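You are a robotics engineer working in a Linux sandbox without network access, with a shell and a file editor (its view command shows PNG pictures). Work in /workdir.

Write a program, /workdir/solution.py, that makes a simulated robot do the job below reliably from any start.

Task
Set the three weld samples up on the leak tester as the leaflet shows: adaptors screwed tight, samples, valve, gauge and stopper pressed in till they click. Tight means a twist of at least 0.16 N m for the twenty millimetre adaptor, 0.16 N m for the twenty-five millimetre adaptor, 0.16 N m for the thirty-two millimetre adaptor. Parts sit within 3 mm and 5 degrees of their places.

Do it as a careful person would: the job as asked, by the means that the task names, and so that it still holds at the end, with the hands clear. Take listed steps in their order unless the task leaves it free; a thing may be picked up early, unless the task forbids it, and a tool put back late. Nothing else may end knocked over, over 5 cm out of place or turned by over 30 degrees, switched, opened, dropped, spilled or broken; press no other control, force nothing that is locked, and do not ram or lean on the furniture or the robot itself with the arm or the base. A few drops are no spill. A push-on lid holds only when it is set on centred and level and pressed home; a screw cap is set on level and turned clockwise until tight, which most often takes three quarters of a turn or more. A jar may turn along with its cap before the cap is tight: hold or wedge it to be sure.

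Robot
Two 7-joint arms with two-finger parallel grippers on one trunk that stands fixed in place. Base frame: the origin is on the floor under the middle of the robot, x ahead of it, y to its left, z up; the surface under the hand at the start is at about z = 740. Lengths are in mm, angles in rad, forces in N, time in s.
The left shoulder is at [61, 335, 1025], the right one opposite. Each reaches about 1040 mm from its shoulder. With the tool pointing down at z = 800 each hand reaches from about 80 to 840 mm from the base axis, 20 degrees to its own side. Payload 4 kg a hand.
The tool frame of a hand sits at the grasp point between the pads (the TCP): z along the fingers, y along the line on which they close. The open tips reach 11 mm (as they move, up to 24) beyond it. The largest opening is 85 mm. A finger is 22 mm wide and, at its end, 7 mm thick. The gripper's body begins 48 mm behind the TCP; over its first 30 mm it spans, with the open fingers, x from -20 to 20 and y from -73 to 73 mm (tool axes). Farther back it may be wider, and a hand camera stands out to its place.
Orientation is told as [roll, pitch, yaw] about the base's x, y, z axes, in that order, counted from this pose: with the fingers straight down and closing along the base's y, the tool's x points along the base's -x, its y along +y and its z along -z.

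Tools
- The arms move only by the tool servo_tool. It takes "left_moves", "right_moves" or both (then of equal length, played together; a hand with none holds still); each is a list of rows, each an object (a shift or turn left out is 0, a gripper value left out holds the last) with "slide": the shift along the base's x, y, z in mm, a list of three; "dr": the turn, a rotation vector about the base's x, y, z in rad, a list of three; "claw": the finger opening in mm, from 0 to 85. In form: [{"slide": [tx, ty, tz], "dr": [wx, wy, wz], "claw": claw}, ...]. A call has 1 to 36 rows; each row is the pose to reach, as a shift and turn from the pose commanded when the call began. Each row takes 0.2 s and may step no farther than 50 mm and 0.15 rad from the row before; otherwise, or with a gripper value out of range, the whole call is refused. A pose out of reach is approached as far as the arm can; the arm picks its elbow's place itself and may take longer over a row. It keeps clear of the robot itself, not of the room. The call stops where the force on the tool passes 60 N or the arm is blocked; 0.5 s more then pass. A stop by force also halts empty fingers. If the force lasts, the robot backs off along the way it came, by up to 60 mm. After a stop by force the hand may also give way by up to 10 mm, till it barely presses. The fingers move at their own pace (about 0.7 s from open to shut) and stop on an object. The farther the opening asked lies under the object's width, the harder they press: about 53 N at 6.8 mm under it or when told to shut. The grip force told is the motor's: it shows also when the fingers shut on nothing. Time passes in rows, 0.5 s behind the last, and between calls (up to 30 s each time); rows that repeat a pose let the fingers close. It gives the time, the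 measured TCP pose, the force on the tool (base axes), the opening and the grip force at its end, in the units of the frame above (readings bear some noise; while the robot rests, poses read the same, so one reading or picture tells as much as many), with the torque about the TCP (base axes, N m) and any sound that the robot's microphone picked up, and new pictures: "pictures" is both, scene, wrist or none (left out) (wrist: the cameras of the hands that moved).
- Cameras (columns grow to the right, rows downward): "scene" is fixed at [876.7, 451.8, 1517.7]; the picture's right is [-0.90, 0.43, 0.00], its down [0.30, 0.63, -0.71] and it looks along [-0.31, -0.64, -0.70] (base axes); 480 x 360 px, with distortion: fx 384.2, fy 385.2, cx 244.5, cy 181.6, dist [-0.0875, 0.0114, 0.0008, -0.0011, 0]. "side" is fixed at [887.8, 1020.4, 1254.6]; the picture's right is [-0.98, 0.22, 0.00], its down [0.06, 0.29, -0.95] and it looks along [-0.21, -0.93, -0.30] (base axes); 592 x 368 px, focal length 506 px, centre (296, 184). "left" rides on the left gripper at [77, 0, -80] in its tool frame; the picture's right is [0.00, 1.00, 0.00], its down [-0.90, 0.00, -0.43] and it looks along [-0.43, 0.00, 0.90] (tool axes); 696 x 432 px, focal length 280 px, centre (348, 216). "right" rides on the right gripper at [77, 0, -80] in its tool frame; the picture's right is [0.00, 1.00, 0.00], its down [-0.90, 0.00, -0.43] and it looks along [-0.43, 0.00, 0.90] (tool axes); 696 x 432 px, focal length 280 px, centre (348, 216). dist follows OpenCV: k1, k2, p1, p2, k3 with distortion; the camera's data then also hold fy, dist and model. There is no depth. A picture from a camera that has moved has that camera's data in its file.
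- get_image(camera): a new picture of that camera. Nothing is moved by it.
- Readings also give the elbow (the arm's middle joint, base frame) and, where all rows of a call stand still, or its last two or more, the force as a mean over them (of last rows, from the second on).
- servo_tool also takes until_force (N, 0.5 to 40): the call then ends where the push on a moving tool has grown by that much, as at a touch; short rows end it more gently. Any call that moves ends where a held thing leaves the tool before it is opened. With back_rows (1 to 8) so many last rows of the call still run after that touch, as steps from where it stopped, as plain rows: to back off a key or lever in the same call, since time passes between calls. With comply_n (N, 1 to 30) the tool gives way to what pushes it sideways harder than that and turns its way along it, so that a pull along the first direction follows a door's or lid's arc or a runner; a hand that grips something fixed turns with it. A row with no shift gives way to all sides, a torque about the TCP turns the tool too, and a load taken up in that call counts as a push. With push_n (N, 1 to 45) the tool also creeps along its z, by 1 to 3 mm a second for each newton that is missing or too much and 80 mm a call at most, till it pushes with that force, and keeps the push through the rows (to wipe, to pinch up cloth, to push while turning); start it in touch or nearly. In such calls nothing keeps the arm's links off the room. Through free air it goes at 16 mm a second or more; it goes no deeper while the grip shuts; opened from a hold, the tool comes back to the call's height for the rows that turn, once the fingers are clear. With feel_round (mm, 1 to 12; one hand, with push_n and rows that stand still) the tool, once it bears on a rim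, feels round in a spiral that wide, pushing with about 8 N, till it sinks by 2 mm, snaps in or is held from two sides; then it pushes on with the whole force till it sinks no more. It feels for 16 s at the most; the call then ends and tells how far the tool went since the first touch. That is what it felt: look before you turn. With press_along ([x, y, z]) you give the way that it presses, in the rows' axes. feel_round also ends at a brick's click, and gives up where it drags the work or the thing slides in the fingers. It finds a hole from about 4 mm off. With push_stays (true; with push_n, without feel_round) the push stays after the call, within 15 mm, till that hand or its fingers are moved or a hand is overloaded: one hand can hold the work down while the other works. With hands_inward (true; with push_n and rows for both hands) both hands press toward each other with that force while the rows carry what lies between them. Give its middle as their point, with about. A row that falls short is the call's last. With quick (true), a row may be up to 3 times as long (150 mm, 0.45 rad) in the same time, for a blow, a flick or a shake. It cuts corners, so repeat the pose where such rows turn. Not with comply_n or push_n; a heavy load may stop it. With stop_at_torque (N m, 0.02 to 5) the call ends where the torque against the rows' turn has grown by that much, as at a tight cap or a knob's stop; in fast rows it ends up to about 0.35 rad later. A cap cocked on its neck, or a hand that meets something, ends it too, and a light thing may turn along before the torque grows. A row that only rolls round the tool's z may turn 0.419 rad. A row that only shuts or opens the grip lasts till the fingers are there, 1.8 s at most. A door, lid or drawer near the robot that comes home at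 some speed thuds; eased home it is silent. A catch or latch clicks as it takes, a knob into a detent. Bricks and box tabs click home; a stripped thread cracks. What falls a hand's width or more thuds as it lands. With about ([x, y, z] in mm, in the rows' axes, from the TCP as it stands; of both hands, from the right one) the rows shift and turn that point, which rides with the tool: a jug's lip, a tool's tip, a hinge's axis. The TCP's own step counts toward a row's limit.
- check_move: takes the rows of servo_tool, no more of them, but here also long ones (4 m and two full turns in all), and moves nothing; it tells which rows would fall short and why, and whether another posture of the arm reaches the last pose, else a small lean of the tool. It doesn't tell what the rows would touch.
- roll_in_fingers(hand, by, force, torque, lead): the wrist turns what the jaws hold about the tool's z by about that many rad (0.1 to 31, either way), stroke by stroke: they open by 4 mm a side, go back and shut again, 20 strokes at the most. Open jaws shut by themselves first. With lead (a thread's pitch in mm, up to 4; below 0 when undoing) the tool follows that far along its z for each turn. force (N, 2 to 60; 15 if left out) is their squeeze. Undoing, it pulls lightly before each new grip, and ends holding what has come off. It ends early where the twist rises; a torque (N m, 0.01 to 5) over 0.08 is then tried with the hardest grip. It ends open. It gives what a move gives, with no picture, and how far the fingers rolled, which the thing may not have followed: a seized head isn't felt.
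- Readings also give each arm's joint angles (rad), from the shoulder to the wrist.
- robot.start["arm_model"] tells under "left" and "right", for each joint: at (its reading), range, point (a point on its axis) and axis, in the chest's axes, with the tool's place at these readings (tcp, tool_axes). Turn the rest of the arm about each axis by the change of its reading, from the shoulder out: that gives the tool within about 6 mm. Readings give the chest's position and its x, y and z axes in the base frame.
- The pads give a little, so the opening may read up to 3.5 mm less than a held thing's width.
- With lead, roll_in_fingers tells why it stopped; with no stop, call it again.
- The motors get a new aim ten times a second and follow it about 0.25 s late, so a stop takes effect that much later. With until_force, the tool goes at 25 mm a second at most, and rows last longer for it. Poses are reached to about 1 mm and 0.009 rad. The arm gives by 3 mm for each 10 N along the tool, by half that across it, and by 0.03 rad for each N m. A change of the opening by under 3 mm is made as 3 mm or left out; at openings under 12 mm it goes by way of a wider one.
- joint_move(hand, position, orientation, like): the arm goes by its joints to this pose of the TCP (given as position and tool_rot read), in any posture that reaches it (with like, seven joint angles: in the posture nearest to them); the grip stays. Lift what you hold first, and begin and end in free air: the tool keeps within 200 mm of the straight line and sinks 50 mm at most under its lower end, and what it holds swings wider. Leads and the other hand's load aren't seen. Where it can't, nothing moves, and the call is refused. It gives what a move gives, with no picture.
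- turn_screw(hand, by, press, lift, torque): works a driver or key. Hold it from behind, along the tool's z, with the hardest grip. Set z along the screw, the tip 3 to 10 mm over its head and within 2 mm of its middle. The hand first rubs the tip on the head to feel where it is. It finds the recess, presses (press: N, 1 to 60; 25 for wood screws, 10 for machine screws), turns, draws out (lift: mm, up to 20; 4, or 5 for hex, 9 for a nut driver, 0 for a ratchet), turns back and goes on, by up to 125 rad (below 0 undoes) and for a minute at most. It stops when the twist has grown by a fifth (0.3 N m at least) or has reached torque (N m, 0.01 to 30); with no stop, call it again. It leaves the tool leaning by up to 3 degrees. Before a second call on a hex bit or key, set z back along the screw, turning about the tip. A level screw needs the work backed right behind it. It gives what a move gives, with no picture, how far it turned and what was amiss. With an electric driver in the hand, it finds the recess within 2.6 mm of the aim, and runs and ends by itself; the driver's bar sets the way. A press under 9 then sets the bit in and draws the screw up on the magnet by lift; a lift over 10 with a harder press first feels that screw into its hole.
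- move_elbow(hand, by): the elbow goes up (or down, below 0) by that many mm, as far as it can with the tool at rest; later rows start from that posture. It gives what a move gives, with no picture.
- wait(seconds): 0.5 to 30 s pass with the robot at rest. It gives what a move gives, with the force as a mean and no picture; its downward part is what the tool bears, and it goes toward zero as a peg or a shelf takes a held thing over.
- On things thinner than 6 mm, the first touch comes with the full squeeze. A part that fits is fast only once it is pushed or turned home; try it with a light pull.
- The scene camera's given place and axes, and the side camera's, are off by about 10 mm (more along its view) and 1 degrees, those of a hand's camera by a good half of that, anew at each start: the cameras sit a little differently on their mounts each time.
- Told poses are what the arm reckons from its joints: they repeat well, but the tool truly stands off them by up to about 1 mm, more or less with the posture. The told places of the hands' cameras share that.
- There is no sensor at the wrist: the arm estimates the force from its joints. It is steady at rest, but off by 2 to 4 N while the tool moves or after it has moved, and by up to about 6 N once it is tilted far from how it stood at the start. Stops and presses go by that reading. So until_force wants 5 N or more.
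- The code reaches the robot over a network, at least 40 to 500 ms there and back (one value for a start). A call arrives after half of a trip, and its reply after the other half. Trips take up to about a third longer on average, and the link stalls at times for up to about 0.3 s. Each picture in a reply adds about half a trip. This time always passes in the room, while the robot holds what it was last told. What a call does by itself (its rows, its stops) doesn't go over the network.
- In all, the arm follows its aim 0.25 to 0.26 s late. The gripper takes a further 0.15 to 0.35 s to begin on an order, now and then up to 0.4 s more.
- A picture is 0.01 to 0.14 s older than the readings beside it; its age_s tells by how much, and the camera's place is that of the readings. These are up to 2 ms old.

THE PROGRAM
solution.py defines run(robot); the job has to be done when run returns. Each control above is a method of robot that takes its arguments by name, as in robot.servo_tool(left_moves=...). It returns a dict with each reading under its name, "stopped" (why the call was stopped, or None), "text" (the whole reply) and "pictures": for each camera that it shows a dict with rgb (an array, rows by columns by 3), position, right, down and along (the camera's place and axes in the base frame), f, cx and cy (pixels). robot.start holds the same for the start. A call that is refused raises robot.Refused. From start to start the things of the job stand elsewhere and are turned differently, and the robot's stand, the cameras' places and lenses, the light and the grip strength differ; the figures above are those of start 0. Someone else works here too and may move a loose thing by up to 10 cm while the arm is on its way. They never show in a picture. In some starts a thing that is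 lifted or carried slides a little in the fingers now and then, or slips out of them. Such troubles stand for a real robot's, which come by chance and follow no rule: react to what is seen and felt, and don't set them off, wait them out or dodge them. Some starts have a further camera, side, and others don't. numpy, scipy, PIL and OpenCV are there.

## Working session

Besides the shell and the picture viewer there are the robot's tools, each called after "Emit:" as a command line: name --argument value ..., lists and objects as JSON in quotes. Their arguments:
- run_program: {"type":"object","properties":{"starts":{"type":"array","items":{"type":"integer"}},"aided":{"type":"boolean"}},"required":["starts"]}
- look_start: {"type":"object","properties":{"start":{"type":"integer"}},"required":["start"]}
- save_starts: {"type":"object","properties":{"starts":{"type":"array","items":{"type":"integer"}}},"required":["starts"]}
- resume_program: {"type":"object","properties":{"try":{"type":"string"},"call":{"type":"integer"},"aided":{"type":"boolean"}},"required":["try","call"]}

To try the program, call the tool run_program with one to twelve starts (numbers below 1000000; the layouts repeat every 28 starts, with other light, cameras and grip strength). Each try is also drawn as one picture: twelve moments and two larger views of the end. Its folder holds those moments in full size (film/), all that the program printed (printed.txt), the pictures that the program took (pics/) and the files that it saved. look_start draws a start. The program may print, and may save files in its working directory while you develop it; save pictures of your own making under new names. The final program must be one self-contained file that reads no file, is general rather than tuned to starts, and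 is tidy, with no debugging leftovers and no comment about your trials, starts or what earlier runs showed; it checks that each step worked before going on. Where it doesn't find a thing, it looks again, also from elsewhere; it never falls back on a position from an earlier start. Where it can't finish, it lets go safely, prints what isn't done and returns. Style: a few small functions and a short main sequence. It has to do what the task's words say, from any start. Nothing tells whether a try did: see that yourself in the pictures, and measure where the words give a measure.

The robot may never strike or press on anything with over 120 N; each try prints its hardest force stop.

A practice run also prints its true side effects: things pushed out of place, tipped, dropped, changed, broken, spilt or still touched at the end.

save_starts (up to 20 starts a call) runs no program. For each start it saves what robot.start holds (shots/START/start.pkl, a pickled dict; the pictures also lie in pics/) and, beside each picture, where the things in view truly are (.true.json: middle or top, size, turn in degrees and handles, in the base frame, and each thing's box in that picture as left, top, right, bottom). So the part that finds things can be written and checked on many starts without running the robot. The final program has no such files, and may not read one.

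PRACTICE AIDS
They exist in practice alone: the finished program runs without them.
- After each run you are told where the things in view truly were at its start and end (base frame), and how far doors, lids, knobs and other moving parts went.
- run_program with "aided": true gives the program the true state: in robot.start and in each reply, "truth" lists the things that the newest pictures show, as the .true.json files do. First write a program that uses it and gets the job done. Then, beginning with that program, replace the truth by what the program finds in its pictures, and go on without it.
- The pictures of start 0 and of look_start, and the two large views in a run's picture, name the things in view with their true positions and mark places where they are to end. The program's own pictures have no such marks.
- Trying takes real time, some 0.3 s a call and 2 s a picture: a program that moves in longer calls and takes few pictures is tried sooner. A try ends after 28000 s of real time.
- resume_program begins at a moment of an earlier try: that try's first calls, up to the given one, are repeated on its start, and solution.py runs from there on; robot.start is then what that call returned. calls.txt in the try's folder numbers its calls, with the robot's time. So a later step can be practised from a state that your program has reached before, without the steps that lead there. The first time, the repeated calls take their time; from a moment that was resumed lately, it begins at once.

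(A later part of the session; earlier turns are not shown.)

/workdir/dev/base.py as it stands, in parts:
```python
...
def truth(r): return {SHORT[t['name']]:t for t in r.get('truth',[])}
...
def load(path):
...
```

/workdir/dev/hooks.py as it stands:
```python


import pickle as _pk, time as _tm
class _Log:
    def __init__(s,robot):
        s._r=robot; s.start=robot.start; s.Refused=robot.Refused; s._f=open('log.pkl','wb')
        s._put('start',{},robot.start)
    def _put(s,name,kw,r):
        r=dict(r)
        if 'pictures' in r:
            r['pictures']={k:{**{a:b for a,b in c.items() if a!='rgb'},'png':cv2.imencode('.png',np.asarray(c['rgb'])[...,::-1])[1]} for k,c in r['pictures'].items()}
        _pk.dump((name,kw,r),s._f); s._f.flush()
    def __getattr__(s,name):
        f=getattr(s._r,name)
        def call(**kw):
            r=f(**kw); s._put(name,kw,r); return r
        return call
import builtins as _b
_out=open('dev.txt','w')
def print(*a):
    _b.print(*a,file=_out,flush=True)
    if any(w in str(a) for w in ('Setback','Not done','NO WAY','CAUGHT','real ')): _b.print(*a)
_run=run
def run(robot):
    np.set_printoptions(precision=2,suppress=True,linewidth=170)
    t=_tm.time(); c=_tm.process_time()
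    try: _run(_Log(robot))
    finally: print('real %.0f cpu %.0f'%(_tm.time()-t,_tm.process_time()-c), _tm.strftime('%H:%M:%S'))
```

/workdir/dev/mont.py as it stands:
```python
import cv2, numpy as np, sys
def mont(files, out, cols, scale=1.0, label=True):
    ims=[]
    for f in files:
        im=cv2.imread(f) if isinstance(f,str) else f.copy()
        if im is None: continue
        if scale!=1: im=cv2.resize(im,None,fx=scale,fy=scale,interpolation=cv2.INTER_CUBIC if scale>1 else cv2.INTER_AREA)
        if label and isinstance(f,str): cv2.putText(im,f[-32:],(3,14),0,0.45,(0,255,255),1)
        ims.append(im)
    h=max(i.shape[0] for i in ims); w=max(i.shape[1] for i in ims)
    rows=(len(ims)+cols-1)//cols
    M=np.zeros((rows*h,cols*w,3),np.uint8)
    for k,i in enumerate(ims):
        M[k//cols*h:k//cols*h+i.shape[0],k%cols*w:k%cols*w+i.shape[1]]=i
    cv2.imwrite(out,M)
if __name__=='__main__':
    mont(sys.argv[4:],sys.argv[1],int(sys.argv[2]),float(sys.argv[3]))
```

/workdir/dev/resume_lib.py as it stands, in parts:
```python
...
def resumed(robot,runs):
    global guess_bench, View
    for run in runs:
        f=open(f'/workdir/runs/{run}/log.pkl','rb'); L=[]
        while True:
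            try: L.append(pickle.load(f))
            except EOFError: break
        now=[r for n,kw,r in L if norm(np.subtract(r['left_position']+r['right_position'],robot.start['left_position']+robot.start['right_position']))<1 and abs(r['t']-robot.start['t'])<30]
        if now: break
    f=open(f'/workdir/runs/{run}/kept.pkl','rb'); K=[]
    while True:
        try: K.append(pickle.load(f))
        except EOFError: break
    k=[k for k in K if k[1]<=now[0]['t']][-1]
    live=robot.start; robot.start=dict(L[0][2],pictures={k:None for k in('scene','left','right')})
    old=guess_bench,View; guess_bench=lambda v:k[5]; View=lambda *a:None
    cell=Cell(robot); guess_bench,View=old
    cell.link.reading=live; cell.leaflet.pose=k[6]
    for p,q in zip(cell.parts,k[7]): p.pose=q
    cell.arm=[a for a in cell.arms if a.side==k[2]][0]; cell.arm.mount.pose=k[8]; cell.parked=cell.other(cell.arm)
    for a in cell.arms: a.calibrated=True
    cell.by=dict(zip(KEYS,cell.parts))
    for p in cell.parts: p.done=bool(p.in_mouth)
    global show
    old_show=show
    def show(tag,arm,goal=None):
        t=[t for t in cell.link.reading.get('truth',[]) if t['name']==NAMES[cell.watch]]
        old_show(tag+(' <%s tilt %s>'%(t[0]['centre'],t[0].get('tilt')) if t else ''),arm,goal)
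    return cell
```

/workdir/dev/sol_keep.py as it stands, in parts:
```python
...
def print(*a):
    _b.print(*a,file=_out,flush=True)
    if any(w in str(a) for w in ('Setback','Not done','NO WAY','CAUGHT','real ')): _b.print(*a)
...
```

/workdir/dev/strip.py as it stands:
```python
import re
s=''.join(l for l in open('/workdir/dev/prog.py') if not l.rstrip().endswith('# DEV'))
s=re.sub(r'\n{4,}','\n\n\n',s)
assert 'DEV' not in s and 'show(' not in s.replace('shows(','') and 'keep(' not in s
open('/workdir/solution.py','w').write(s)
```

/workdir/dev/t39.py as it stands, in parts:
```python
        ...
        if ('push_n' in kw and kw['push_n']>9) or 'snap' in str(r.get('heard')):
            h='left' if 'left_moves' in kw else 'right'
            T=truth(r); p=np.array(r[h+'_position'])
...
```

Emit:
resume_program --try "022_start11" --call 528 --aided true

```text
start 11: the program ran to its end; ended at 1454 s after 14 calls; force stops 0; side effects: none; picture: runs/023_start11/film.png
truly, at the start (base frame, mm): twenty millimetre adaptor middle [601.0, 135.0, 756.0], turned -32.0 degrees; twenty millimetre weld sample middle [738.0, 139.0, 758.0], turned 139.0 degrees; bleed valve middle [380.0, -142.0, 755.0], turned 45.0 degrees; twenty-five millimetre adaptor middle [940.0, 113.0, 756.0], turned 28.0 degrees; twenty-five millimetre weld sample middle [610.0, 266.0, 756.0], turned 11.0 degrees; pressure gauge middle [490.0, 38.0, 755.0], turned 126.0 degrees; thirty-two millimetre adaptor middle [504.0, 145.0, 756.0], turned 137.0 degrees; thirty-two millimetre weld sample middle [711.0, 47.0, 759.0], turned 49.0 degrees; blanking stopper middle [522.0, -251.0, 760.0], turned 29.0 degrees; leaflet middle [774.0, -105.0, 873.0], turned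 -133.0 degrees
truly, at the end (base frame, mm): twenty millimetre adaptor middle [697.0, 102.0, 790.0], turned -90.0 degrees; twenty millimetre weld sample middle [697.0, 102.0, 830.0], turned -130.0 degrees; bleed valve middle [697.0, 102.0, 889.0], turned 105.0 degrees; twenty-five millimetre adaptor middle [633.0, 39.0, 790.0], turned -118.0 degrees; twenty-five millimetre weld sample middle [633.0, 39.0, 836.0], turned -123.0 degrees; pressure gauge middle [633.0, 39.0, 913.0], turned -135.0 degrees; thirty-two millimetre adaptor middle [569.0, -25.0, 790.0], turned -167.0 degrees; thirty-two millimetre weld sample middle [569.0, -25.0, 833.0], turned -169.0 degrees; blanking stopper middle [522.0, -251.0, 760.0], turned 29.0 degrees
1424 press_part valve left 19.0 0.1 [9. 9.]
  descend <[697.0, 102.0, 895.0] tilt 1> 1434.3 [ 0.27 -0.56  4.7 ] F [ 0.1 -1.1  4.6] T -0.09 gap 18.7 0.3  
  descend <[697.0, 102.0, 895.0] tilt 1> 1435.1 [ 0.27 -0.56  4.7 ] F [ 0.2 -1.1  4.8] T -0.09 gap 18.7 0.8  
  push 10 <[698.0, 102.0, 895.0] tilt 2> 1437.1 [ 1.47 -0.76  4.5 ] F [ 0.3 -0.6  9.8] T -0.07 gap 18.7 0.7  
  push 17 <[697.0, 102.0, 895.0] tilt 2> 1439.1 [ 0.67 -0.06  4.4 ] F [ 1.3 -1.7 16.7] T -0.11 gap 18.7 0.5  
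  push 24 <[697.0, 102.0, 894.0] tilt 0> 1441.1 [-1.03  0.54  3.9 ] F [ 1.4 -1.7 23.6] T -0.15 gap 18.7 0.6  
  push 31 <[698.0, 102.0, 893.0] tilt 2> 1443.1 [ 0.77 -0.16  2.9 ] F [ 1.8 -1.1 31.3] T -0.16 gap 18.7 1.3  
  push 38 <[697.0, 102.0, 889.0] tilt 0> 1445.1 [-1.33  0.04 -1.  ] F [ 0.4  0.3 37.7] T -0.19 gap 19.1 2.6  snap
  end <[697.0, 102.0, 889.0] tilt 0> 1453.6 [ 470.6  180.1 1076.6] F [ 1.2 -0.4 -1.1] T -0.05 gap 18.7 0.0  
real 25 cpu 1 23:09:56
```

Emit:
resume_program --try "022_start1" --call 384 --aided true

```text
start 1: the program ran to its end; ended at 1077 s after 43 calls; force stops 0; side effects: none; picture: runs/024_start1/film.png
truly, at the start (base frame, mm): twenty millimetre adaptor middle [313.0, -239.0, 756.0], turned -178.0 degrees; twenty millimetre weld sample middle [656.0, 114.0, 754.0], turned 1.0 degrees; bleed valve middle [756.0, -115.0, 755.0], turned -162.0 degrees; twenty-five millimetre adaptor middle [492.0, 6.0, 756.0], turned -47.0 degrees; twenty-five millimetre weld sample middle [781.0, 235.0, 756.0], turned 35.0 degrees; pressure gauge middle [523.0, -252.0, 755.0], turned -162.0 degrees; thirty-two millimetre adaptor middle [452.0, -121.0, 756.0], turned -35.0 degrees; thirty-two millimetre weld sample middle [604.0, 11.0, 759.0], turned 68.0 degrees; blanking stopper middle [422.0, -55.0, 760.0], turned -49.0 degrees; leaflet middle [776.0, -270.0, 873.0], turned -136.0 degrees
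truly, at the end (base frame, mm): twenty millimetre adaptor middle [696.0, -39.0, 790.0], turned 15.0 degrees; twenty millimetre weld sample middle [696.0, -39.0, 830.0], turned 135.0 degrees; bleed valve middle [697.0, -39.0, 889.0], turned 17.0 degrees; twenty-five millimetre adaptor middle [633.0, -103.0, 790.0], turned -41.0 degrees; twenty-five millimetre weld sample middle [633.0, -103.0, 836.0], turned 91.0 degrees; pressure gauge middle [633.0, -103.0, 913.0], turned -135.0 degrees; thirty-two millimetre adaptor middle [569.0, -166.0, 790.0], turned 87.0 degrees; thirty-two millimetre weld sample middle [569.0, -166.0, 833.0], turned -106.0 degrees; blanking stopper middle [422.0, -55.0, 760.0], turned -49.0 degrees; leaflet middle [776.0, -270.0, 873.0], turned -136.0 degrees
.9 16.7] T 0.03 gap 17.6 0.6  
  push 24 <[700.0, -40.0, 893.0] tilt 7> 1018.5 [0.18 0.23 2.96] F [-2.3  0.2 23.8] T -0.05 gap 17.6 0.9  
  wiggle 24 <[699.0, -40.0, 893.0] tilt 6> 1026.3 [701.1 -39.4 948.2] F [-1.8 -0.9 24.5] T -0.01 gap 17.6 1.7  
  push 10 <[699.0, -40.0, 893.0] tilt 6> 1028.3 [0.08 0.13 2.76] F [0.5 1.7 9.9] T 0.0 gap 17.6 1.5  
  push 17 <[699.0, -40.0, 893.0] tilt 6> 1030.2 [0.28 0.13 2.76] F [-1.7  1.4 17.3] T 0.01 gap 17.6 2.0  
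  push 24 <[699.0, -40.0, 893.0] tilt 6> 1032.2 [-0.02  0.03  2.66] F [-0.1  0.9 23.5] T -0.09 gap 17.6 1.2  
  push 31 <[699.0, -40.0, 893.0] tilt 6> 1034.2 [0.18 0.23 2.66] F [-3.  -0.4 31.1] T -0.09 gap 17.6 1.7  
  push 38 <[700.0, -40.0, 893.0] tilt 6> 1036.2 [0.28 0.13 2.56] F [-4.9 -0.5 37.2] T -0.11 gap 17.6 2.4  
  push 45 <[699.0, -40.0, 892.0] tilt 5> 1038.7 [0.78 0.03 2.56] F [-1.2 -0.5  1.6] T -0.02 gap 17.2 0.0 (right hand): the arm was blocked 
  shove <[699.0, -40.0, 892.0] tilt 5> 1039.9 [701.8 -39.7 948. ] F [-2.1 -0.8  4.7] T -0.02 gap 17.6 0.4  
  descend <[699.0, -40.0, 892.0] tilt 5> 1043.0 [0.18 1.13 2.76] F [0.  0.1 0.3] T -0.07 gap 17.2 0.2  
  descend <[699.0, -40.0, 892.0] tilt 5> 1043.8 [0.08 1.03 2.76] F [0.  0.2 0.3] T -0.08 gap 17.2 0.4  
  push 10 <[699.0, -40.0, 892.0] tilt 5> 1045.8 [0.28 1.03 2.56] F [-2.2 -0.4 10. ] T 0.02 gap 17.6 1.0  
  push 17 <[699.0, -40.0, 892.0] tilt 5> 1047.8 [0.28 0.83 2.56] F [-3.6 -0.2 16.5] T 0.0 gap 17.6 0.5  
  push 24 <[699.0, -40.0, 892.0] tilt 5> 1049.8 [-0.12  0.43  2.16] F [-3.2  0.7 23.7] T 0.02 gap 17.6 1.4  
  wiggle 24 <[697.0, -39.0, 889.0] tilt 1> 1057.5 [700.7 -38.9 944.5] F [-4.4  1.5 24.1] T -0.06 gap 18.0 1.9  snap
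  push 10 <[697.0, -40.0, 889.0] tilt 1> 1059.5 [-0.22  0.63 -0.94] F [-0.9  3.3  9.9] T 0.0 gap 17.6 0.8  
  push 17 <[697.0, -40.0, 889.0] tilt 1> 1061.5 [-0.32  0.33 -1.04] F [-1.9  3.7 17.5] T -0.02 gap 17.6 2.0  
  push 24 <[697.0, -39.0, 889.0] tilt 1> 1063.5 [-0.12  0.33 -1.04] F [-5.5  3.3 24.3] T -0.02 gap 18.0 3.1  
  push 31 <[697.0, -39.0, 889.0] tilt 1> 1065.5 [ 0.08  0.43 -1.14] F [-8.1  2.1 31. ] T -0.02 gap 18.0 4.0  
  push 38 <[697.0, -39.0, 889.0] tilt 1> 1067.5 [ 0.38  0.33 -1.34] F [-10.6   1.8  38.4] T -0.04 gap 18.4 5.3  
  push 45 <[697.0, -39.0, 889.0] tilt 1> 1070.0 [ 0.48  0.13 -0.24] F [-0.8  1.2  3.7] T -0.09 gap 17.2 0.1 (right hand): the arm was blocked 
  end <[697.0, -39.0, 889.0] tilt 1> 1077.0 [ 456.9 -148.4 1076.2] F [-1.6  0.6 -0.9] T -0.03 gap 17.2 0.0  
real 86 cpu 1 23:24:07
```

```bash
cd /workdir/dev; grep -v "turn \|seen\|twist" ../runs/022_start9/dev.txt | awk '/calibrated/{n++} n>=2' | grep -v "found [^2]\|found 25" | cut -c1-150 | head -48; python3 - <<'E'
from data import *
L=load('/workdir/runs/022_start9/log.pkl'); last=None
for k,(n,kw,r) in enumerate(L):
    t=truth(r).get('s20')
    if t and (last is None or norm(np.subtract(t['centre'],last))>2):
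        last=t['centre']; print(k,r['t'],t['centre'],t['tilt'],t['yaw'],L[k-1][2]['left_position'],r['left_position'],r['left_tool_rot'],r['left_finger_gap'],len(kw.get('left_moves',[])),r.get('heard'))
E
```

```text
calibrated left 6 0.55
  found 20 mm sample 0.53 [512.31 439.55 753.56]
426 clear_part gauge left 34 2.3 [22. 21.]
  again 0.29 3.6
  descend 451.4 [-0.01  1.    0.17] F [-0.1  1.1  1.7] T 0.04 gap 41.6 0.1  
  in hand 0.13 0.22 [ 0.7   0.29 -2.66] -0.8
  in hand 0.23 0.22 [0.72 0.5  0.13] 1.8
  descend 460.9 [-0.66 -0.38  1.64] F [1.2 2.4 4.2] T 0.11 gap 34.4 46.4  
  descend 461.8 [-0.66 -0.38  1.64] F [1.1 2.5 4. ] T 0.11 gap 34.4 46.0  
469 clear_part valve left 29 4.8 [46. 46.]
  again 0.33 0.6
  descend 482.3 [ 0.71 -0.05  1.32] F [1.8 1.4 0.7] T 0.06 gap 37.1 0.0  
  in hand 0.24 0.36 [-1.08 -0.52  2.78] -1.0
  in hand 0.42 0.43 [ 0.59  0.06 -0.18] -0.9
  descend 498.7 [-0.2  -0.35  4.02] F [-0.1  1.   2.2] T -0.16 gap 29.1 45.7 (left hand): the force on the too 
  descend 499.8 [-0.5  -0.15  4.02] F [-0.6  1.8  1.2] T -0.19 gap 29.1 46.5 (left hand): the force on the too 
509 fit_part 25 mm sample left 34 1.1 [26. 60.]
  again 0.53 0.6
  descend 518.6 [-0.39  0.34  0.13] F [0.8 2.1 0.7] T 0.24 gap 41.6 0.0  
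  in hand 0.44 0.52 [-0.96 -0.59  1.46] 0.2
  in hand 0.54 0.57 [ 1.02  0.62 -0.12] -0.9
  descend 530.9 [-0.42 -0.1   1.55] F [2.  2.8 4.3] T -0.21 gap 33.6 36.4  
  descend 531.7 [-0.42 -0.1   1.55] F [1.8 2.9 4.5] T -0.18 gap 33.6 36.6  
  push 15 533.9 [419.4 441.3 870.4] F [ 0.5  4.4 15. ] T -0.22 gap 33.6 36.6  
  push 2 536.1 [419.4 441.  870.8] F [2.5 2.1 1.6] T -0.23 gap 33.6 36.4  
  seated 536.1 [-0.42 -0.1   1.65] F [2.5 2.1 1.6] T -0.23 gap 33.6 36.4  
543 press_part 25 mm sample left 23.0 0.0 [0. 0.]
  descend 553.2 [-0.65 -0.62  0.91] F [2.2 2.8 3.6] T 0.04 gap 23.7 0.5 (left hand): the force on the too 
  push 30 556.4 [420.2 425.4 907.5] F [-4.4  2.  27.4] T 0.0 gap 20.8 2.1  snap
  pressed 556.4 [ 0.35  0.18 -0.69] F [-4.4  2.  27.4] T 0.0 gap 20.8 2.1  snap
563 fit_part 32 mm sample left 41 0.7 [45. 40.]
  again 0.6 1.6
  descend 571.6 [ 0.27 -0.11  0.11] F [1.4 1.  0.9] T 0.02 gap 49.3 0.0  
  in hand 0.51 0.54 [-1.47 -0.03  1.79] 0.8
  in hand 0.39 0.59 [-0.2  -0.31  1.98] 1.3
  in hand 0.59 0.59 [-0.14  0.12 -0.2 ] 0.2
  descend 586.1 [ 0.45 -0.36  0.83] F [0.6 0.  4.7] T 0.0 gap 41.3 45.6  
  push 15 588.4 [423.  325.  871.2] F [-0.2 -0.7 13.3] T 0.0 gap 41.3 45.8  
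  push 2 590.6 [422.9 325.2 872.5] F [0.3 0.1 2. ] T 0.03 gap 41.3 46.5  
  seated 590.6 [ 0.55 -0.16  1.83] F [0.3 0.1 2. ] T 0.03 gap 41.3 46.5  
597 press_part 32 mm sample left 30.0 0.0 [0. 0.]
  descend 608.1 [ 0.09 -0.52  0.9 ] F [0.2 1.5 2.2] T 0.12 gap 30.1 0.1 (left hand): the force on the too 
  push 30 610.3 [420.6 334.6 900.9] F [-3.7  1.1 29.6] T 0.09 gap 30.7 3.7  snap
  pressed 610.3 [ 0.59 -0.62 -0.8 ] F [-3.7  1.1 29.6] T 0.09 gap 30.7 3.7  snap
calibrated left 6 0.58
  found 20 mm sample 0.54 [512.29 439.95 753.57]
calibrated left 6 0.54
  found 20 mm sample 0.57 [512.32 439.32 753.55]
0 0.0 [469.0, 402.0, 782.0] 0 93.0 [420.8, 575.5, 1077.5] [490.6, 570.7, 1027.2] [0.0, 0.0, 0.002] 85.1 0 None
42 144.1 [513.0, 439.0, 754.0] 88 -171.0 [420.7, 424.5, 804.9] [420.8, 425.3, 805.3] [0.002, -0.004, -1.848] 47.2 36 None
```

```bash
cd /workdir; ls; ls dev src; wc -l src/*.py; cat dev/build.sh
```

```text
dev
pics
runs
shots
solution.py
src
start0
dev:
all.sh
ba.py
base.py
bed.py
bed_out.txt
bench0.pkl
build.sh
cells
cells_old
data.py
e1.py
e2.py
e3.py
ed.py
exp.py
fin.py
hooks.py
joints.py
kept.py
known.txt
lay.py
m.png
m2.png
mk_exp.py
mont.py
moves.py
nopark12.pkl
nopark15.pkl
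nopark16.pkl
nopark18.pkl
nopark2.pkl
nopark25.pkl
nopark26.pkl
nopark7.pkl
o0.txt
o1.txt
prog.py
resume_lib.py
sol_keep.py
src_v1
src_v2
src_v3
src_v4
state.py
strip.py
t1.py
t10.py
t11.py
t12.py
t13.py
t14.py
t15.py
t16.py
t17.py
t18.py
t18v.py
t19.py
t2.py
t20.py
t21.py
t22.py
t23.py
t24.py
t25.py
t26.py
t27.py
t28.py
t29.py
t3.py
t30.py
t31.py
t32.py
t33.py
t34.py
t35.py
t36.py
t37.py
t38.py
t39.py
t4.py
t5.py
t6.py
t7.py
t8.py
t9.py
top.py
tq.py
x1.py
xb.sh

src:
a_geometry.py
b_models.py
c_vision.py
d_arm.py
e_cell.py
f_plan.py
g_job.py
  179 src/a_geometry.py
  164 src/b_models.py
  252 src/c_vision.py
  197 src/d_arm.py
  156 src/e_cell.py
  190 src/f_plan.py
  354 src/g_job.py
 1492 total
cd /workdir
cat src/[a-z]_*.py > dev/prog.py
if [ "$1" = clean ]; then python3 dev/strip.py; else cat dev/prog.py $1 dev/hooks.py > solution.py; fi
python3 -c "import ast;ast.parse(open('solution.py').read())" && wc -l solution.py
```

```bash
cd /workdir; cat src/g_job.py
```

```text
# ---------------------------------------------------------------- handling a part

DOWN = [0.0, 0.0, -1.0]
PITCH, THREAD = 2.0, 6.5  # an adaptor's lead per turn, and how far it travels till it is tight
FIRM = 0.3  # N m: the 0.16 that an adaptor needs, and what the reading may be off


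def travel(cell, arm, goal, body, *without, claw=None):
    obstacles = cell.obstacles(*without) + cell.other(arm).solids
    for give in (0, 1):
        way = arm.route(arm.pose, arm.angles, goal, obstacles, body, give)
        if way:
            return arm.run(way[0], claw)
    raise Setback(f"the {arm.side} hand has no free way")


def apart(part, one, other):
    return norm(carry(one, part.skin) - carry(other, part.skin), axis=1).max()


def descend(arm, goal):
    """Lower the hand toward the goal till it touches something; tell how far over the goal it stays."""
    for force in (6, 7):
        if arm.pose[2, 3] > goal[2, 3] + 1.5:
            arm.move(goal, until_force=force)
            show("descend", arm, goal)  # DEV
    return arm.pose[2, 3] - goal[2, 3]


def approach(cell, move):
    """Bring the open fingers over the part; if it lies loose, see from there where exactly."""
    arm, part, known = move.arm, move.part, move.part.pose
    travel(cell, arm, shift(Z, HOVER) @ known @ move.hold, move.grip.hand, claw=move.grip.opening)
    if not part.in_mouth:
        loose = (part, frame(part.middle), [5, 5, 0, 0, 0, 0.15])
        quality = fit([part], [cell.photo(arm)], cell.scenery(part), [loose], (16, 10, 6, 4, 3, 2))
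        print("  again", round(quality, 2), round(apart(part, known, part.pose), 1))  # DEV
        keep("again", cell, arm, part, known)  # DEV
        if quality < 0.12 or apart(part, known, part.pose) > 12:
            raise Setback(f"the {part.name} isn't where it was")
    arm.move(shift(Z, 35) @ part.pose @ move.hold)


def holding(move):
    return abs(move.arm.gap - move.grip.width) < 4


def shut(move):
    move.arm.servo([{"claw": move.grip.width - 8}])
    if not holding(move):
        raise Setback(f"the fingers don't hold the {move.part.name}")


def pick(cell, move):
    approach(cell, move)
    if descend(move.arm, move.part.pose @ move.hold) > 3:
        raise Setback(f"the fingers met something on their way to the {move.part.name}")
    shut(move)


def seen_hold(cell, move, hold):
    """How the part seems to sit in the fingers, and whether that differs clearly from this hold."""
    arm, part = move.arm, move.part
    views, others = [cell.photo(arm)], cell.scenery(part)
    part.pose = expected = arm.pose @ inv(hold)
    keep("hand", cell, arm, part, expected)  # DEV
    steady = fit([part], views, others, [(part, arm.pose, [0.3, 0.3, 0.3, 0, 0.005, 0])], (3, 2, 2))
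    slid = fit([part], views, others, [(part, arm.pose, [3, 0.5, 4, 0, 0.1, 0])], (20, 14, 9, 6, 4, 3, 2))
    change = inv(arm.pose) @ part.pose @ hold  # DEV
    print("  in hand", round(steady, 2), round(slid, 2), place_of(change), np.degrees(turn_of(change))[1].round(1))  # DEV
    changed = slid > max(1.3 * steady, steady + 0.08) and apart(part, expected, part.pose) > 2
    return inv(part.pose) @ arm.pose, changed


def line_up(cell, move, height):
    """Lift the part to this height over its goal; gives the move with the hold as it then is.

    A picture from so close has a bias, so only the change since the grip is taken from it."""
    before, _ = seen_hold(cell, move, move.hold)
    for _ in range(3):
        travel(cell, move.arm, shift(Z, height) @ move.goal @ move.hold, laden(move), move.part)
        now, changed = seen_hold(cell, move, before)
        if not holding(move):
            break
        if not changed:
            return move
        move, before = move._replace(hold=move.hold @ inv(before) @ now), now
    raise Setback(f"the {move.part.name} slips in the fingers")


def take_to_goal(cell, move, height, set_down):
    """Carry the part over its goal and set it down there; failing that, put it back."""
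    arm, origin = move.arm, move.part.pose
    try:
        move = line_up(cell, move, height)
        set_down(move)
    except Setback:
        move.part.pose = origin
        if holding(move):
            with suppress(Setback):
                travel(cell, arm, shift(Z, 25) @ origin @ move.hold, laden(move), move.part)
            descend(arm, shift(Z, TABLE_HEIGHT - arm.pose[2, 3]) @ arm.pose)
        raise
    move.part.pose = move.goal
    return move


def let_go(cell):
    """Open the fingers, wider if they catch on something, and take the hand up and away."""
    arm = cell.arm
    for wider in (0, 12):
        if arm.gap < arm.opening + wider - 2:
            arm.servo([{"claw": min(arm.opening + wider, 85)}])
        if arm.pose[2, 3] > TABLE_HEIGHT + 260 or not arm.move(shift(Z, 35) @ arm.pose, until_force=10)["stopped"]:
            break
        print("CAUGHT", arm.read("force"))  # DEV
    cell.withdraw(arm)


def enter(move):
    """Lower the part into its base's mouth, feeling for it if it comes down on the rim."""
    arm, goal = move.arm, move.goal @ move.hold
    for width in (5, 9):
        if descend(arm, goal) > ENTERED:
            arm.servo([{}], push_n=10, press_along=DOWN, feel_round=width)
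            show("feel", arm, goal)  # DEV
        if arm.pose[2, 3] - goal[2, 3] <= ENTERED:
            return
        arm.play([shift(Z, 8) @ arm.pose, shift(Z, move.part.depth + 10) @ goal])
    raise Setback(f"the {move.part.name} doesn't go in")


def free_rows(cell, move, path):
    """How many rows of a path with the part in its base's mouth the arm can play."""
    arm = move.arm
    room = clearance(carry(path, move.grip.hand), cell.obstacles(move.part) + cell.other(arm).solids)
    free = path[:np.cumprod(np.isfinite(arm.strain(path)) & (room > 1.5)).sum()]
    trace = arm.follow(arm.angles, free, cell.obstacles())
    return max([row + 1 for row, joints in enumerate(trace) if arm.at_ease(joints)], default=1)


def swivel(cell, move):
    """Turn the part to its goal without taking it out of its base's mouth; tell whether the arm could."""
    arm, axis = move.arm, move.part.seat
    short = turn_of(move.goal @ inv(move.part.pose))[2]
    for angle in (short, short - np.copysign(2 * PI, short)):
        path = axis @ spin(Z, np.linspace(0, angle, int(abs(angle) / 0.13) + 2)) @ inv(axis) @ arm.pose
        if free_rows(cell, move, path) == len(path):
            arm.run(path)
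            show(f"swivelled {angle:.1f}", arm, move.goal @ move.hold)  # DEV
            return True
    return False


def stroke(cell, move, way, height, **options):
    """Turn the hand about the adaptor's axis as far as it can; tell how far it did."""
    arm, axis = move.arm, move.part.seat
    start = turn_of(inv(axis) @ arm.pose @ inv(move.hold))[2]
    angles = way * 0.14 * np.arange(0.5, 36)
    heights = np.maximum(height + np.minimum(angles, 0) * PITCH / (2 * PI), 0)
    path = axis @ spin(Z, start + angles) @ shift(Z, heights) @ move.hold
    arm.play(path[:free_rows(cell, move, path)], **options)
    return (way * (turn_of(inv(axis) @ arm.pose @ inv(move.hold))[2] - start) + 0.5) % (2 * PI) - 0.5


def tighten(move, idle):
    """Twist on by a little, harder each time, and let go; gives the twist that the adaptor bore."""
    arm, axis, most = move.arm, move.part.seat, idle
    for angle in (0.06, 0.09, 0.12):
        if most - idle < 0.6:
            arm.move(axis @ spin(Z, -angle) @ inv(axis) @ arm.pose)
            most = max(most, arm.read("torque")[2])
    arm.servo([{"claw": move.grip.opening}])
    print("   twist", idle, most, arm.read("torque")[2], arm.link.reading.get("heard", ""))  # DEV
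    return most - (idle + arm.read("torque")[2]) / 2


def screw(cell, move):
    """Turn the adaptor clockwise, stroke by stroke, till it is down and bears a firm twist."""
    arm, left = move.arm, np.clip((move.arm.pose - move.goal @ move.hold)[2, 3], 0, THREAD)
    for _ in range(25):
        idle, turned = arm.read("torque")[2], stroke(cell, move, -1, max(left, 0), stop_at_torque=0.45)
        left -= turned * PITCH / (2 * PI)
        show(f"turn {turned:.2f} {left:.1f}", arm, move.goal @ move.hold)  # DEV
        if left > (2 if arm.link.reading["stopped"] else -2):
            arm.servo([{"claw": move.grip.opening}])
        elif tighten(move, idle) > FIRM:
            return
        if left < -9:
            break
        stroke(cell, move, 1, max(left, 0))
        shut(move)
    raise Setback(f"the {move.part.name} doesn't get tight")


def push(arm, spot, forces, until_click=False):
    """Push down with one force after the other, keeping over the spot while the arm gives sideways."""
    clicks, aside, give = arm.link.clicks, np.zeros(3), np.zeros(3)
    for force in forces:
        rows = [{"slide": (share * (-give * force - aside)).tolist()} for share in (0.4, 0.7, 0.9, 1, 1, 1, 1)]
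        stopped = arm.servo(rows, push_n=force, press_along=DOWN)["stopped"]
        show(f"push {force}", arm, spot)  # DEV
        if stopped or (until_click and arm.link.clicks > clicks):
            break
        aside = -give * force
        give = (place_of(arm.pose - spot) - aside) * [1, 1, 0] / force


def wiggle(arm, force, width):
    """Rock the part under the finger tips in a spiral, out and in again, to free it if it is canted."""
    share = np.linspace(0, 1, 36)
    path = place_of(spin(Z, 6 * PI * share) @ shift(X, width * np.sin(PI * share)))
    arm.servo([{"slide": point.tolist()} for point in path], push_n=force, press_along=DOWN)
    show(f"wiggle {force}", arm)  # DEV


def fit_part(cell, move):
    """Screw an adaptor on; set another part in its base's mouth, and seat it with a push."""
    part, clicks = move.part, cell.link.clicks
    pick(cell, move)
    if not part.in_mouth or (isinstance(part, Gauge) and not swivel(cell, move)):
        move = take_to_goal(cell, move, part.depth + 14, enter)
    part.pose = move.goal
    if isinstance(part, Adaptor):
        screw(cell, move)
        part.done = True
    elif not isinstance(part, Gauge) or move.goal[:3, 0] @ cell.tester.pose[:3, 0] < -0.99:
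        push(move.arm, move.goal @ move.hold, (9, 16, 24, 32, 2) if part.ready else (9, 16, 2))
        show("seated", move.arm, move.goal @ move.hold)  # DEV
        part.done, part.ready = cell.link.clicks > clicks, True
    let_go(cell)


def press_part(cell, move):
    """Press the part down with the finger tips, ever harder, till it clicks."""
    arm, part, clicks = move.arm, move.part, cell.link.clicks
    part.ready, top = False, part.pose @ move.hold
    approach(cell, move)
    for width, shove in ((0, 0), (3, 3), (5, 6)):
        descend(arm, top)
        if width:
            push(arm, top, (10, 17, 24))
            wiggle(arm, 24, width)
        push(arm, top, (10, 17, 24, 31, 38, 45), until_click=True)
        if shove and cell.link.clicks == clicks:
            arm.servo([{"slide": [0, 0, -shove]}] * 3)
            show("shove", arm)  # DEV
        part.done, sunk = cell.link.clicks > clicks, top[2, 3] - arm.pose[2, 3]
        arm.servo([{"slide": [0, 0, 45]}])
        if part.done:
            return let_go(cell)
        if sunk > ENTERED:
            break
        arm.move(shift(Z, 20) @ top)
    raise Setback(f"the {part.name} doesn't click")


def clear_part(cell, move):
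    """Put the part down where it will be handier to take."""
    pick(cell, move)
    take_to_goal(cell, move, 20, lambda move: descend(move.arm, shift(Z, -3) @ move.goal @ move.hold))
    let_go(cell)


def drag_part(cell, move):
    """Drag the part along under the finger tips, and see where it has got to."""
    arm, part, way = move.arm, move.part, place_of(move.goal) - place_of(move.part.pose)
    approach(cell, move)
    descend(arm, shift(Z, -4) @ part.pose @ move.hold)
    arm.servo([{}] * 3, push_n=6, press_along=DOWN)
    rows = [{"slide": (share * way).tolist()} for share in np.linspace(0, 1, int(norm(way) / 3) + 1)]
    arm.servo(rows, push_n=6, press_along=DOWN)
    show(f"dragged {way}", arm, move.goal @ move.hold)  # DEV
    arm.move(shift(Z, 20) @ arm.pose)
    let_go(cell)
    cell.survey(arm)


# ---------------------------------------------------------------- the job

def attempt(cell, part, planner, action):
    """Do with the part what the planner finds, or change to the arm that it needs; tell whether either."""
    move = part.pose is not None and planner(cell, part)
    if move and move.arm is not cell.arm:
        cell.work_with(move.arm)
        if not move.arm.calibrated:
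            cell.survey(move.arm)
    elif move:
        print(f"{cell.link.reading['t']:.0f}", action.__name__, part.name, move.arm.side, move.grip.width, round(move.cost, 1), np.degrees(np.arccos(-np.array([part.pose @ move.hold, move.goal @ move.hold])[:, 2, 2].clip(-1, 1))).round())  # DEV
        action(cell, move)
    return bool(move)


def shift_part(cell, part):
    """Take the part to a handier place, or else drag it; tell whether there was a way."""
    part.shifts += 1
    return part.shifts <= 10 and (attempt(cell, part, plan_clearing, clear_part)
                                  or attempt(cell, part, plan_dragging, drag_part))


def make_room(cell):
    """Bring out the parts that the standing samples would shut in."""
    for part in cell.steps[1] + cell.steps[2]:
        while not part.done and part.pose is not None and shut_in(cell, part):
            if not shift_part(cell, part):
                break


def do_step(cell, step):
    for _ in range(25):
        waiting = [part for part in step if not part.done and part.base.done]
        if not waiting:
            return
        if not (any(attempt(cell, part, plan_pressing, press_part) for part in waiting)
                or any(attempt(cell, part, plan_fitting, fit_part) for part in waiting)
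                or any(shift_part(cell, part) for part in waiting)):
            break
    raise Setback("found no way to take the " + " or the ".join(part.name for part in waiting))


def work_round(cell):
    """Look the table over, and do the first step that isn't done; tell whether there was one."""
    lost = cell.views and any(part.pose is None for part in cell.parts)
    cell.survey(cell.other(cell.arm) if lost else cell.arm)
    for step in cell.steps:
        if not all(part.done for part in step):
            if step is cell.steps[1]:
                make_room(cell)
            do_step(cell, step)
            return True
    return False


def show(tag, arm, goal=None):  # DEV
    r = arm.link.reading  # DEV
    print(" ", tag, r["t"], place_of(arm.pose) - (0 if goal is None else place_of(goal)), "F", arm.read("force"), "T", arm.read("torque")[2], "gap", arm.gap, r[arm.side + "_grip_force"], (r["stopped"] or "")[17:50], r.get("heard", ""))  # DEV


def keep(tag, cell, arm, part, pose):  # DEV
    import pickle  # DEV
    pickle.dump((tag, cell.link.reading["t"], arm.side, cell.parts.index(part), pose, cell.tester.pose, cell.leaflet.pose, [p.pose for p in cell.parts], arm.mount.pose), open("kept.pkl", "ab"))  # DEV


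def run(robot):
    cell = Cell(robot)
    for _ in range(16):
        try:
            if not work_round(cell):
                return
        except Setback as setback:
            print(f"Setback at {cell.link.reading['t']:.0f} s: {setback}")
            with suppress(Setback):
                let_go(cell)
    print("Not done:", ", ".join(part.name for part in cell.parts if not part.done) or "the last look")
```

```bash
cd /workdir; cat src/f_plan.py
```

```text
# ---------------------------------------------------------------- planning a part's move

HOVER = 55.0
Move = namedtuple("Move", "cost arm part grip hold goal")


def tilt_cost(downward, steepest=1.65):
    tilt = np.arccos(np.clip(downward, -1, 1))
    return np.where(tilt < steepest, 0.5 * tilt ** 2, np.inf)


def rate(cell, part, grip, poses, holds, costs):
    """Add to the costs (one for each arm) how awkward it is to hold the part so at these poses.

    Gives the indices of the best ones that leave the hand free to come and go, and their costs."""
    obstacles, tools = cell.obstacles(part), poses @ holds
    costs = costs + np.transpose([arm.strain(tools) for arm in cell.arms])
    index, tightness = np.arange(len(tools)), np.zeros(len(tools))
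    for thinning, count in ((13, 15000), (1, 700)):
        index = index[cheapest(costs[index].min(1) + tightness[index], count)]
        if len(index):
            fingers = clearance(carry(tools[index], grip.fingers[::thinning]), obstacles, 7)
            body = clearance(carry(tools[index], grip.body[::thinning]), obstacles, 25)
            lifted = inv(poses[index]) @ shift(Z, np.array([[6], [16], [30]])) @ tools[index]
            own = clearance(carry(lifted, grip.open_pads[::thinning]), part.shape).min(0)
            tightness[index] = (7 - fingers) / 8 + (25 - body) / 30
            index = index[(fingers > 1.5) & (body > 6) & (own > 1.5)]
    return index, costs[index] + tightness[index, None]


def pair_up(cell, part, grip, goals, holds, costs):
    """The moves that leave the hand free at their goals, of those that do so at their start."""
    index, costs = rate(cell, part, grip, goals, holds, costs + [cell.change_cost(arm) for arm in cell.arms])
    return [Move(cost, arm, part, grip, holds[row], goals[row])
            for row, both in zip(index, costs) for arm, cost in zip(cell.arms, both) if cost < np.inf]


def moves(cell, part, grip, goals, goal_costs, steepest):
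    """The moves by which this grip can take the part to one of the goals."""
    fingers = grip.holds[:, :3, 2]
    placing = goal_costs + tilt_cost(-fingers @ goals[:, 2, :3].T, steepest)
    picking = grip.costs + tilt_cost(-fingers @ part.pose[2, :3], 1.1) + placing.min(1)
    poses = np.broadcast_to(part.pose, grip.holds.shape)
    picks, costs = rate(cell, part, grip, poses, grip.holds, picking[:, None])
    rows, ends = np.nonzero(np.isfinite(placing[picks]))
    extra = placing[picks[rows], ends] - placing.min(1)[picks[rows]]
    return pair_up(cell, part, grip, goals[ends], grip.holds[picks[rows]], costs[rows] + extra[:, None])


def laden(move):
    """Points on the hand and the part that it holds, in the tool frame."""
    return np.r_[move.grip.hand, carry(inv(move.hold), move.part.skin[::7])]


def choose(cell, options):
    """The best of the moves for which the arm has a way, or None."""
    failed = set()
    for move in sorted(options, key=lambda move: move.cost):
        arm, pick, place = move.arm, move.part.pose @ move.hold, move.goal @ move.hold
        coming, going = ((arm, *np.round(pose[:3] * [2.5, 2.5, 2.5, 0.01]).flat) for pose in (pick, place))
        if coming in failed or going in failed or len(failed) > 40:
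            continue
        parked = cell.other(arm).solids if arm is cell.arm else []
        way = arm.route(arm.pose, arm.angles, shift(Z, HOVER) @ pick, cell.obstacles() + parked, move.grip.hand)
        if way and arm.route(pick, way[1], place, cell.obstacles(move.part) + parked, laden(move)):
            return move
        failed.add(going if way else coming)
    return None


def plan(cell, part, goals, goal_costs, steepest=1.65):
    return choose(cell, [move for grip in part.grips for move in moves(cell, part, grip, goals, goal_costs, steepest)])


def plan_fitting(cell, part):
    """The best move of the part straight to its seat; the gauge's dial should look to the front."""
    heading = turn_of(cell.tester.pose)[2]
    askew = circle(24) - PI
    costs = (askew != 0) * (1.5 + 0.2 * abs(askew)) * isinstance(part, Gauge)
    goals = part.seat @ spin(Z, heading + PI + askew)
    return plan(cell, part, goals, costs, 0.3 if isinstance(part, Adaptor) else 1.65)


def lowest(tools, grip):
    """The height of the gripper's lowest point at each of the tool poses."""
    return (tools[:, 2, :3] @ np.r_[grip.fingers, grip.body].T).min(1) + tools[:, 2, 3]


def handy_hold(grip, attitude):
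    """The hold by which a part that rests so on a bare table is best taken and stood up."""
    tools, fingers = attitude @ grip.holds, grip.holds[:, :3, 2]
    costs = grip.costs + tilt_cost(-tools[:, 2, 2]) + tilt_cost(-fingers[:, 2]) + abs(tools[:, 2, 1])
    return grip.holds[np.argmin(np.where(lowest(tools, grip) > 3, costs, np.inf))]


def plan_clearing(cell, part):
    """The best move of the part to another free place, from where it will be handy to take."""
    standing, _, lying = part.rests
    squat, upright = isinstance(part, (Adaptor, Stopper)), part.pose[2, 2] > 0.9
    attitudes = [(standing, 0)] if squat or upright else []
    attitudes += [] if upright else [(lying @ spin(Z, over), 3 * squat) for over in (0, PI)]
    u, v, heading = grid(range(-190, -60, 20), range(-330, 340, 20), circle(12)).T
    spots, grip = frame(np.c_[u, v, 0 * u], np.outer(heading, Z)), part.grips[0]
    goals, goal_costs = [], []
    for attitude, cost in attitudes:
        outline, poses = carry(spots @ attitude, part.skin[::15]), cell.tester.pose @ spots @ attitude
        room = clearance(carry(poses, part.skin[::15]), cell.things(), 40)
        usable = (room > 8) & (outline[..., 0] > -205).all(1) & (abs(outline[..., 1]) < 365).all(1)
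        costs = np.where(usable, cost + (40 - room) / 25 + np.hypot(u, v) / 400, np.inf)
        holds = np.broadcast_to(handy_hold(grip, attitude), poses.shape)
        index, costs = rate(cell, part, grip, poses, holds, costs[:, None])
        best = cheapest(costs.min(1), 200)[::2]
        goals, goal_costs = goals + list(poses[index[best]]), goal_costs + list(costs.min(1)[best])
    return plan(cell, part, np.array(goals), np.array(goal_costs)) if goals else None


def free_shifts(cell, part):
    """The shifts of the part along the table that run into nothing, nor near an edge or the leaflet."""
    shifts = np.multiply.outer(np.arange(0, 65, 5), spin(Z, circle(16))[:, :3, 0])
    points = carry(frame(shifts) @ part.pose, part.skin[::3])
    u, v, _ = carry(inv(cell.tester.pose), part.middle + shifts).transpose(2, 0, 1)
    rooms = np.array([clearance(points, cell.things(part), 2), clearance(points, cell.leaflet.solids, 6),
                      np.minimum(np.minimum(u + 225, 385 - abs(v)), 45)])
    free = np.cumprod((rooms > rooms[:, :1] - 1).all(0), 0) > 0
    return shifts[2:][free[2:]]


def handy_shifts(cell, part):
    """The best of the free shifts after which the fingers can get round the part, and their costs."""
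    shifts, grip = free_shifts(cell, part), part.grips[0]
    tools = part.pose @ grip.holds
    costs = grip.costs + tilt_cost(-tools[:, 2, 2], 1.1)
    usable = np.flatnonzero(np.isfinite(costs) & (lowest(tools, grip) > cell.tester.pose[2, 3] + 2))
    ends, rows = pairs(range(len(shifts)), usable[::len(usable) // 400 + 1])
    costs = costs[rows] + norm(shifts[ends], axis=1) / 80
    index, costs = rate(cell, part, grip, frame(shifts[ends]) @ part.pose, grip.holds[rows], costs[:, None])
    best = np.full(len(shifts), np.inf)
    np.minimum.at(best, ends[index], costs.min(1))
    return shifts[cheapest(best, 60)], best[cheapest(best, 60)]


def touches(part, gap):
    """Tool poses with the finger tips on top of the part: flat, or leaning on their lower edge."""
    side, lean = grid(circle(36), np.arange(-8, 9) * 0.15).T
    points, top = carry(part.pose, part.skin), place_of(part.pose @ shift(Z, part.grips[0].middle))
    top[2] = points[norm((points - top)[:, :2], axis=1) < 26, 2].max()
    return frame(top) @ spin(Z, side) @ spin(Y, PI + lean) @ shift(X, 11 * np.sign(lean)) @ shift(Z, -finger_reach(gap))


def plan_pressing(cell, part):
    """The best way to set the finger tips on a part that is ready to be pressed home."""
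    if not (part.ready and part.in_mouth):
        return None
    tools = touches(part, part.crown)
    poses, costs = np.broadcast_to(part.pose, tools.shape), 10 * tilt_cost(-tools[:, 2:3, 2], 0.8)
    return choose(cell, pair_up(cell, part, Fingers(part.crown, 0), poses, inv(part.pose) @ tools, costs))


def plan_dragging(cell, part):
    """The best drag of the part under the finger tips toward a place where it can be taken.

    As far as a round part rolls, the tips have to go twice as far; they soon run off it."""
    axis, upright = part.pose[:3, 2], abs(part.pose[2, 2]) > 0.7
    tips = Fingers(upright * part.crown, 0)
    tools, (shifts, costs) = touches(part, tips.width), handy_shifts(cell, part)
    across = unit(np.cross(axis, Z)) * (not upright and not isinstance(part, Gauge))
    shifts = shifts / np.maximum(abs(shifts @ across) / 18, 1)[:, None]
    ends, rows = pairs(range(len(shifts)), range(len(tools)))
    rolled = np.outer(shifts[ends] @ across, across)
    holds = inv(part.pose) @ frame(-rolled / 2) @ tools[rows]
    costs = costs[ends] + 3 * tilt_cost(-tools[rows, 2, 2]) + abs(np.sum(rolled * tools[rows, :3, 1], 1)) / 30
    index, costs = rate(cell, part, tips, np.broadcast_to(part.pose, holds.shape), holds, costs[:, None])
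    goals = frame((shifts[ends] + rolled)[index]) @ part.pose
    return choose(cell, pair_up(cell, part, tips, goals, holds[index], costs))


def shut_in(cell, part):
    """Whether the part couldn't be fitted once those of its own step and the steps before are in."""
    poses = [other.pose for other in cell.parts]
    for step in cell.steps:
        for other in step:
            other.pose = other.pose if other is part or other.done else other.seat
        if part in step:
            break
    move = plan_fitting(cell, part)
    for other, pose in zip(cell.parts, poses):
        other.pose = pose
    return move is None
```

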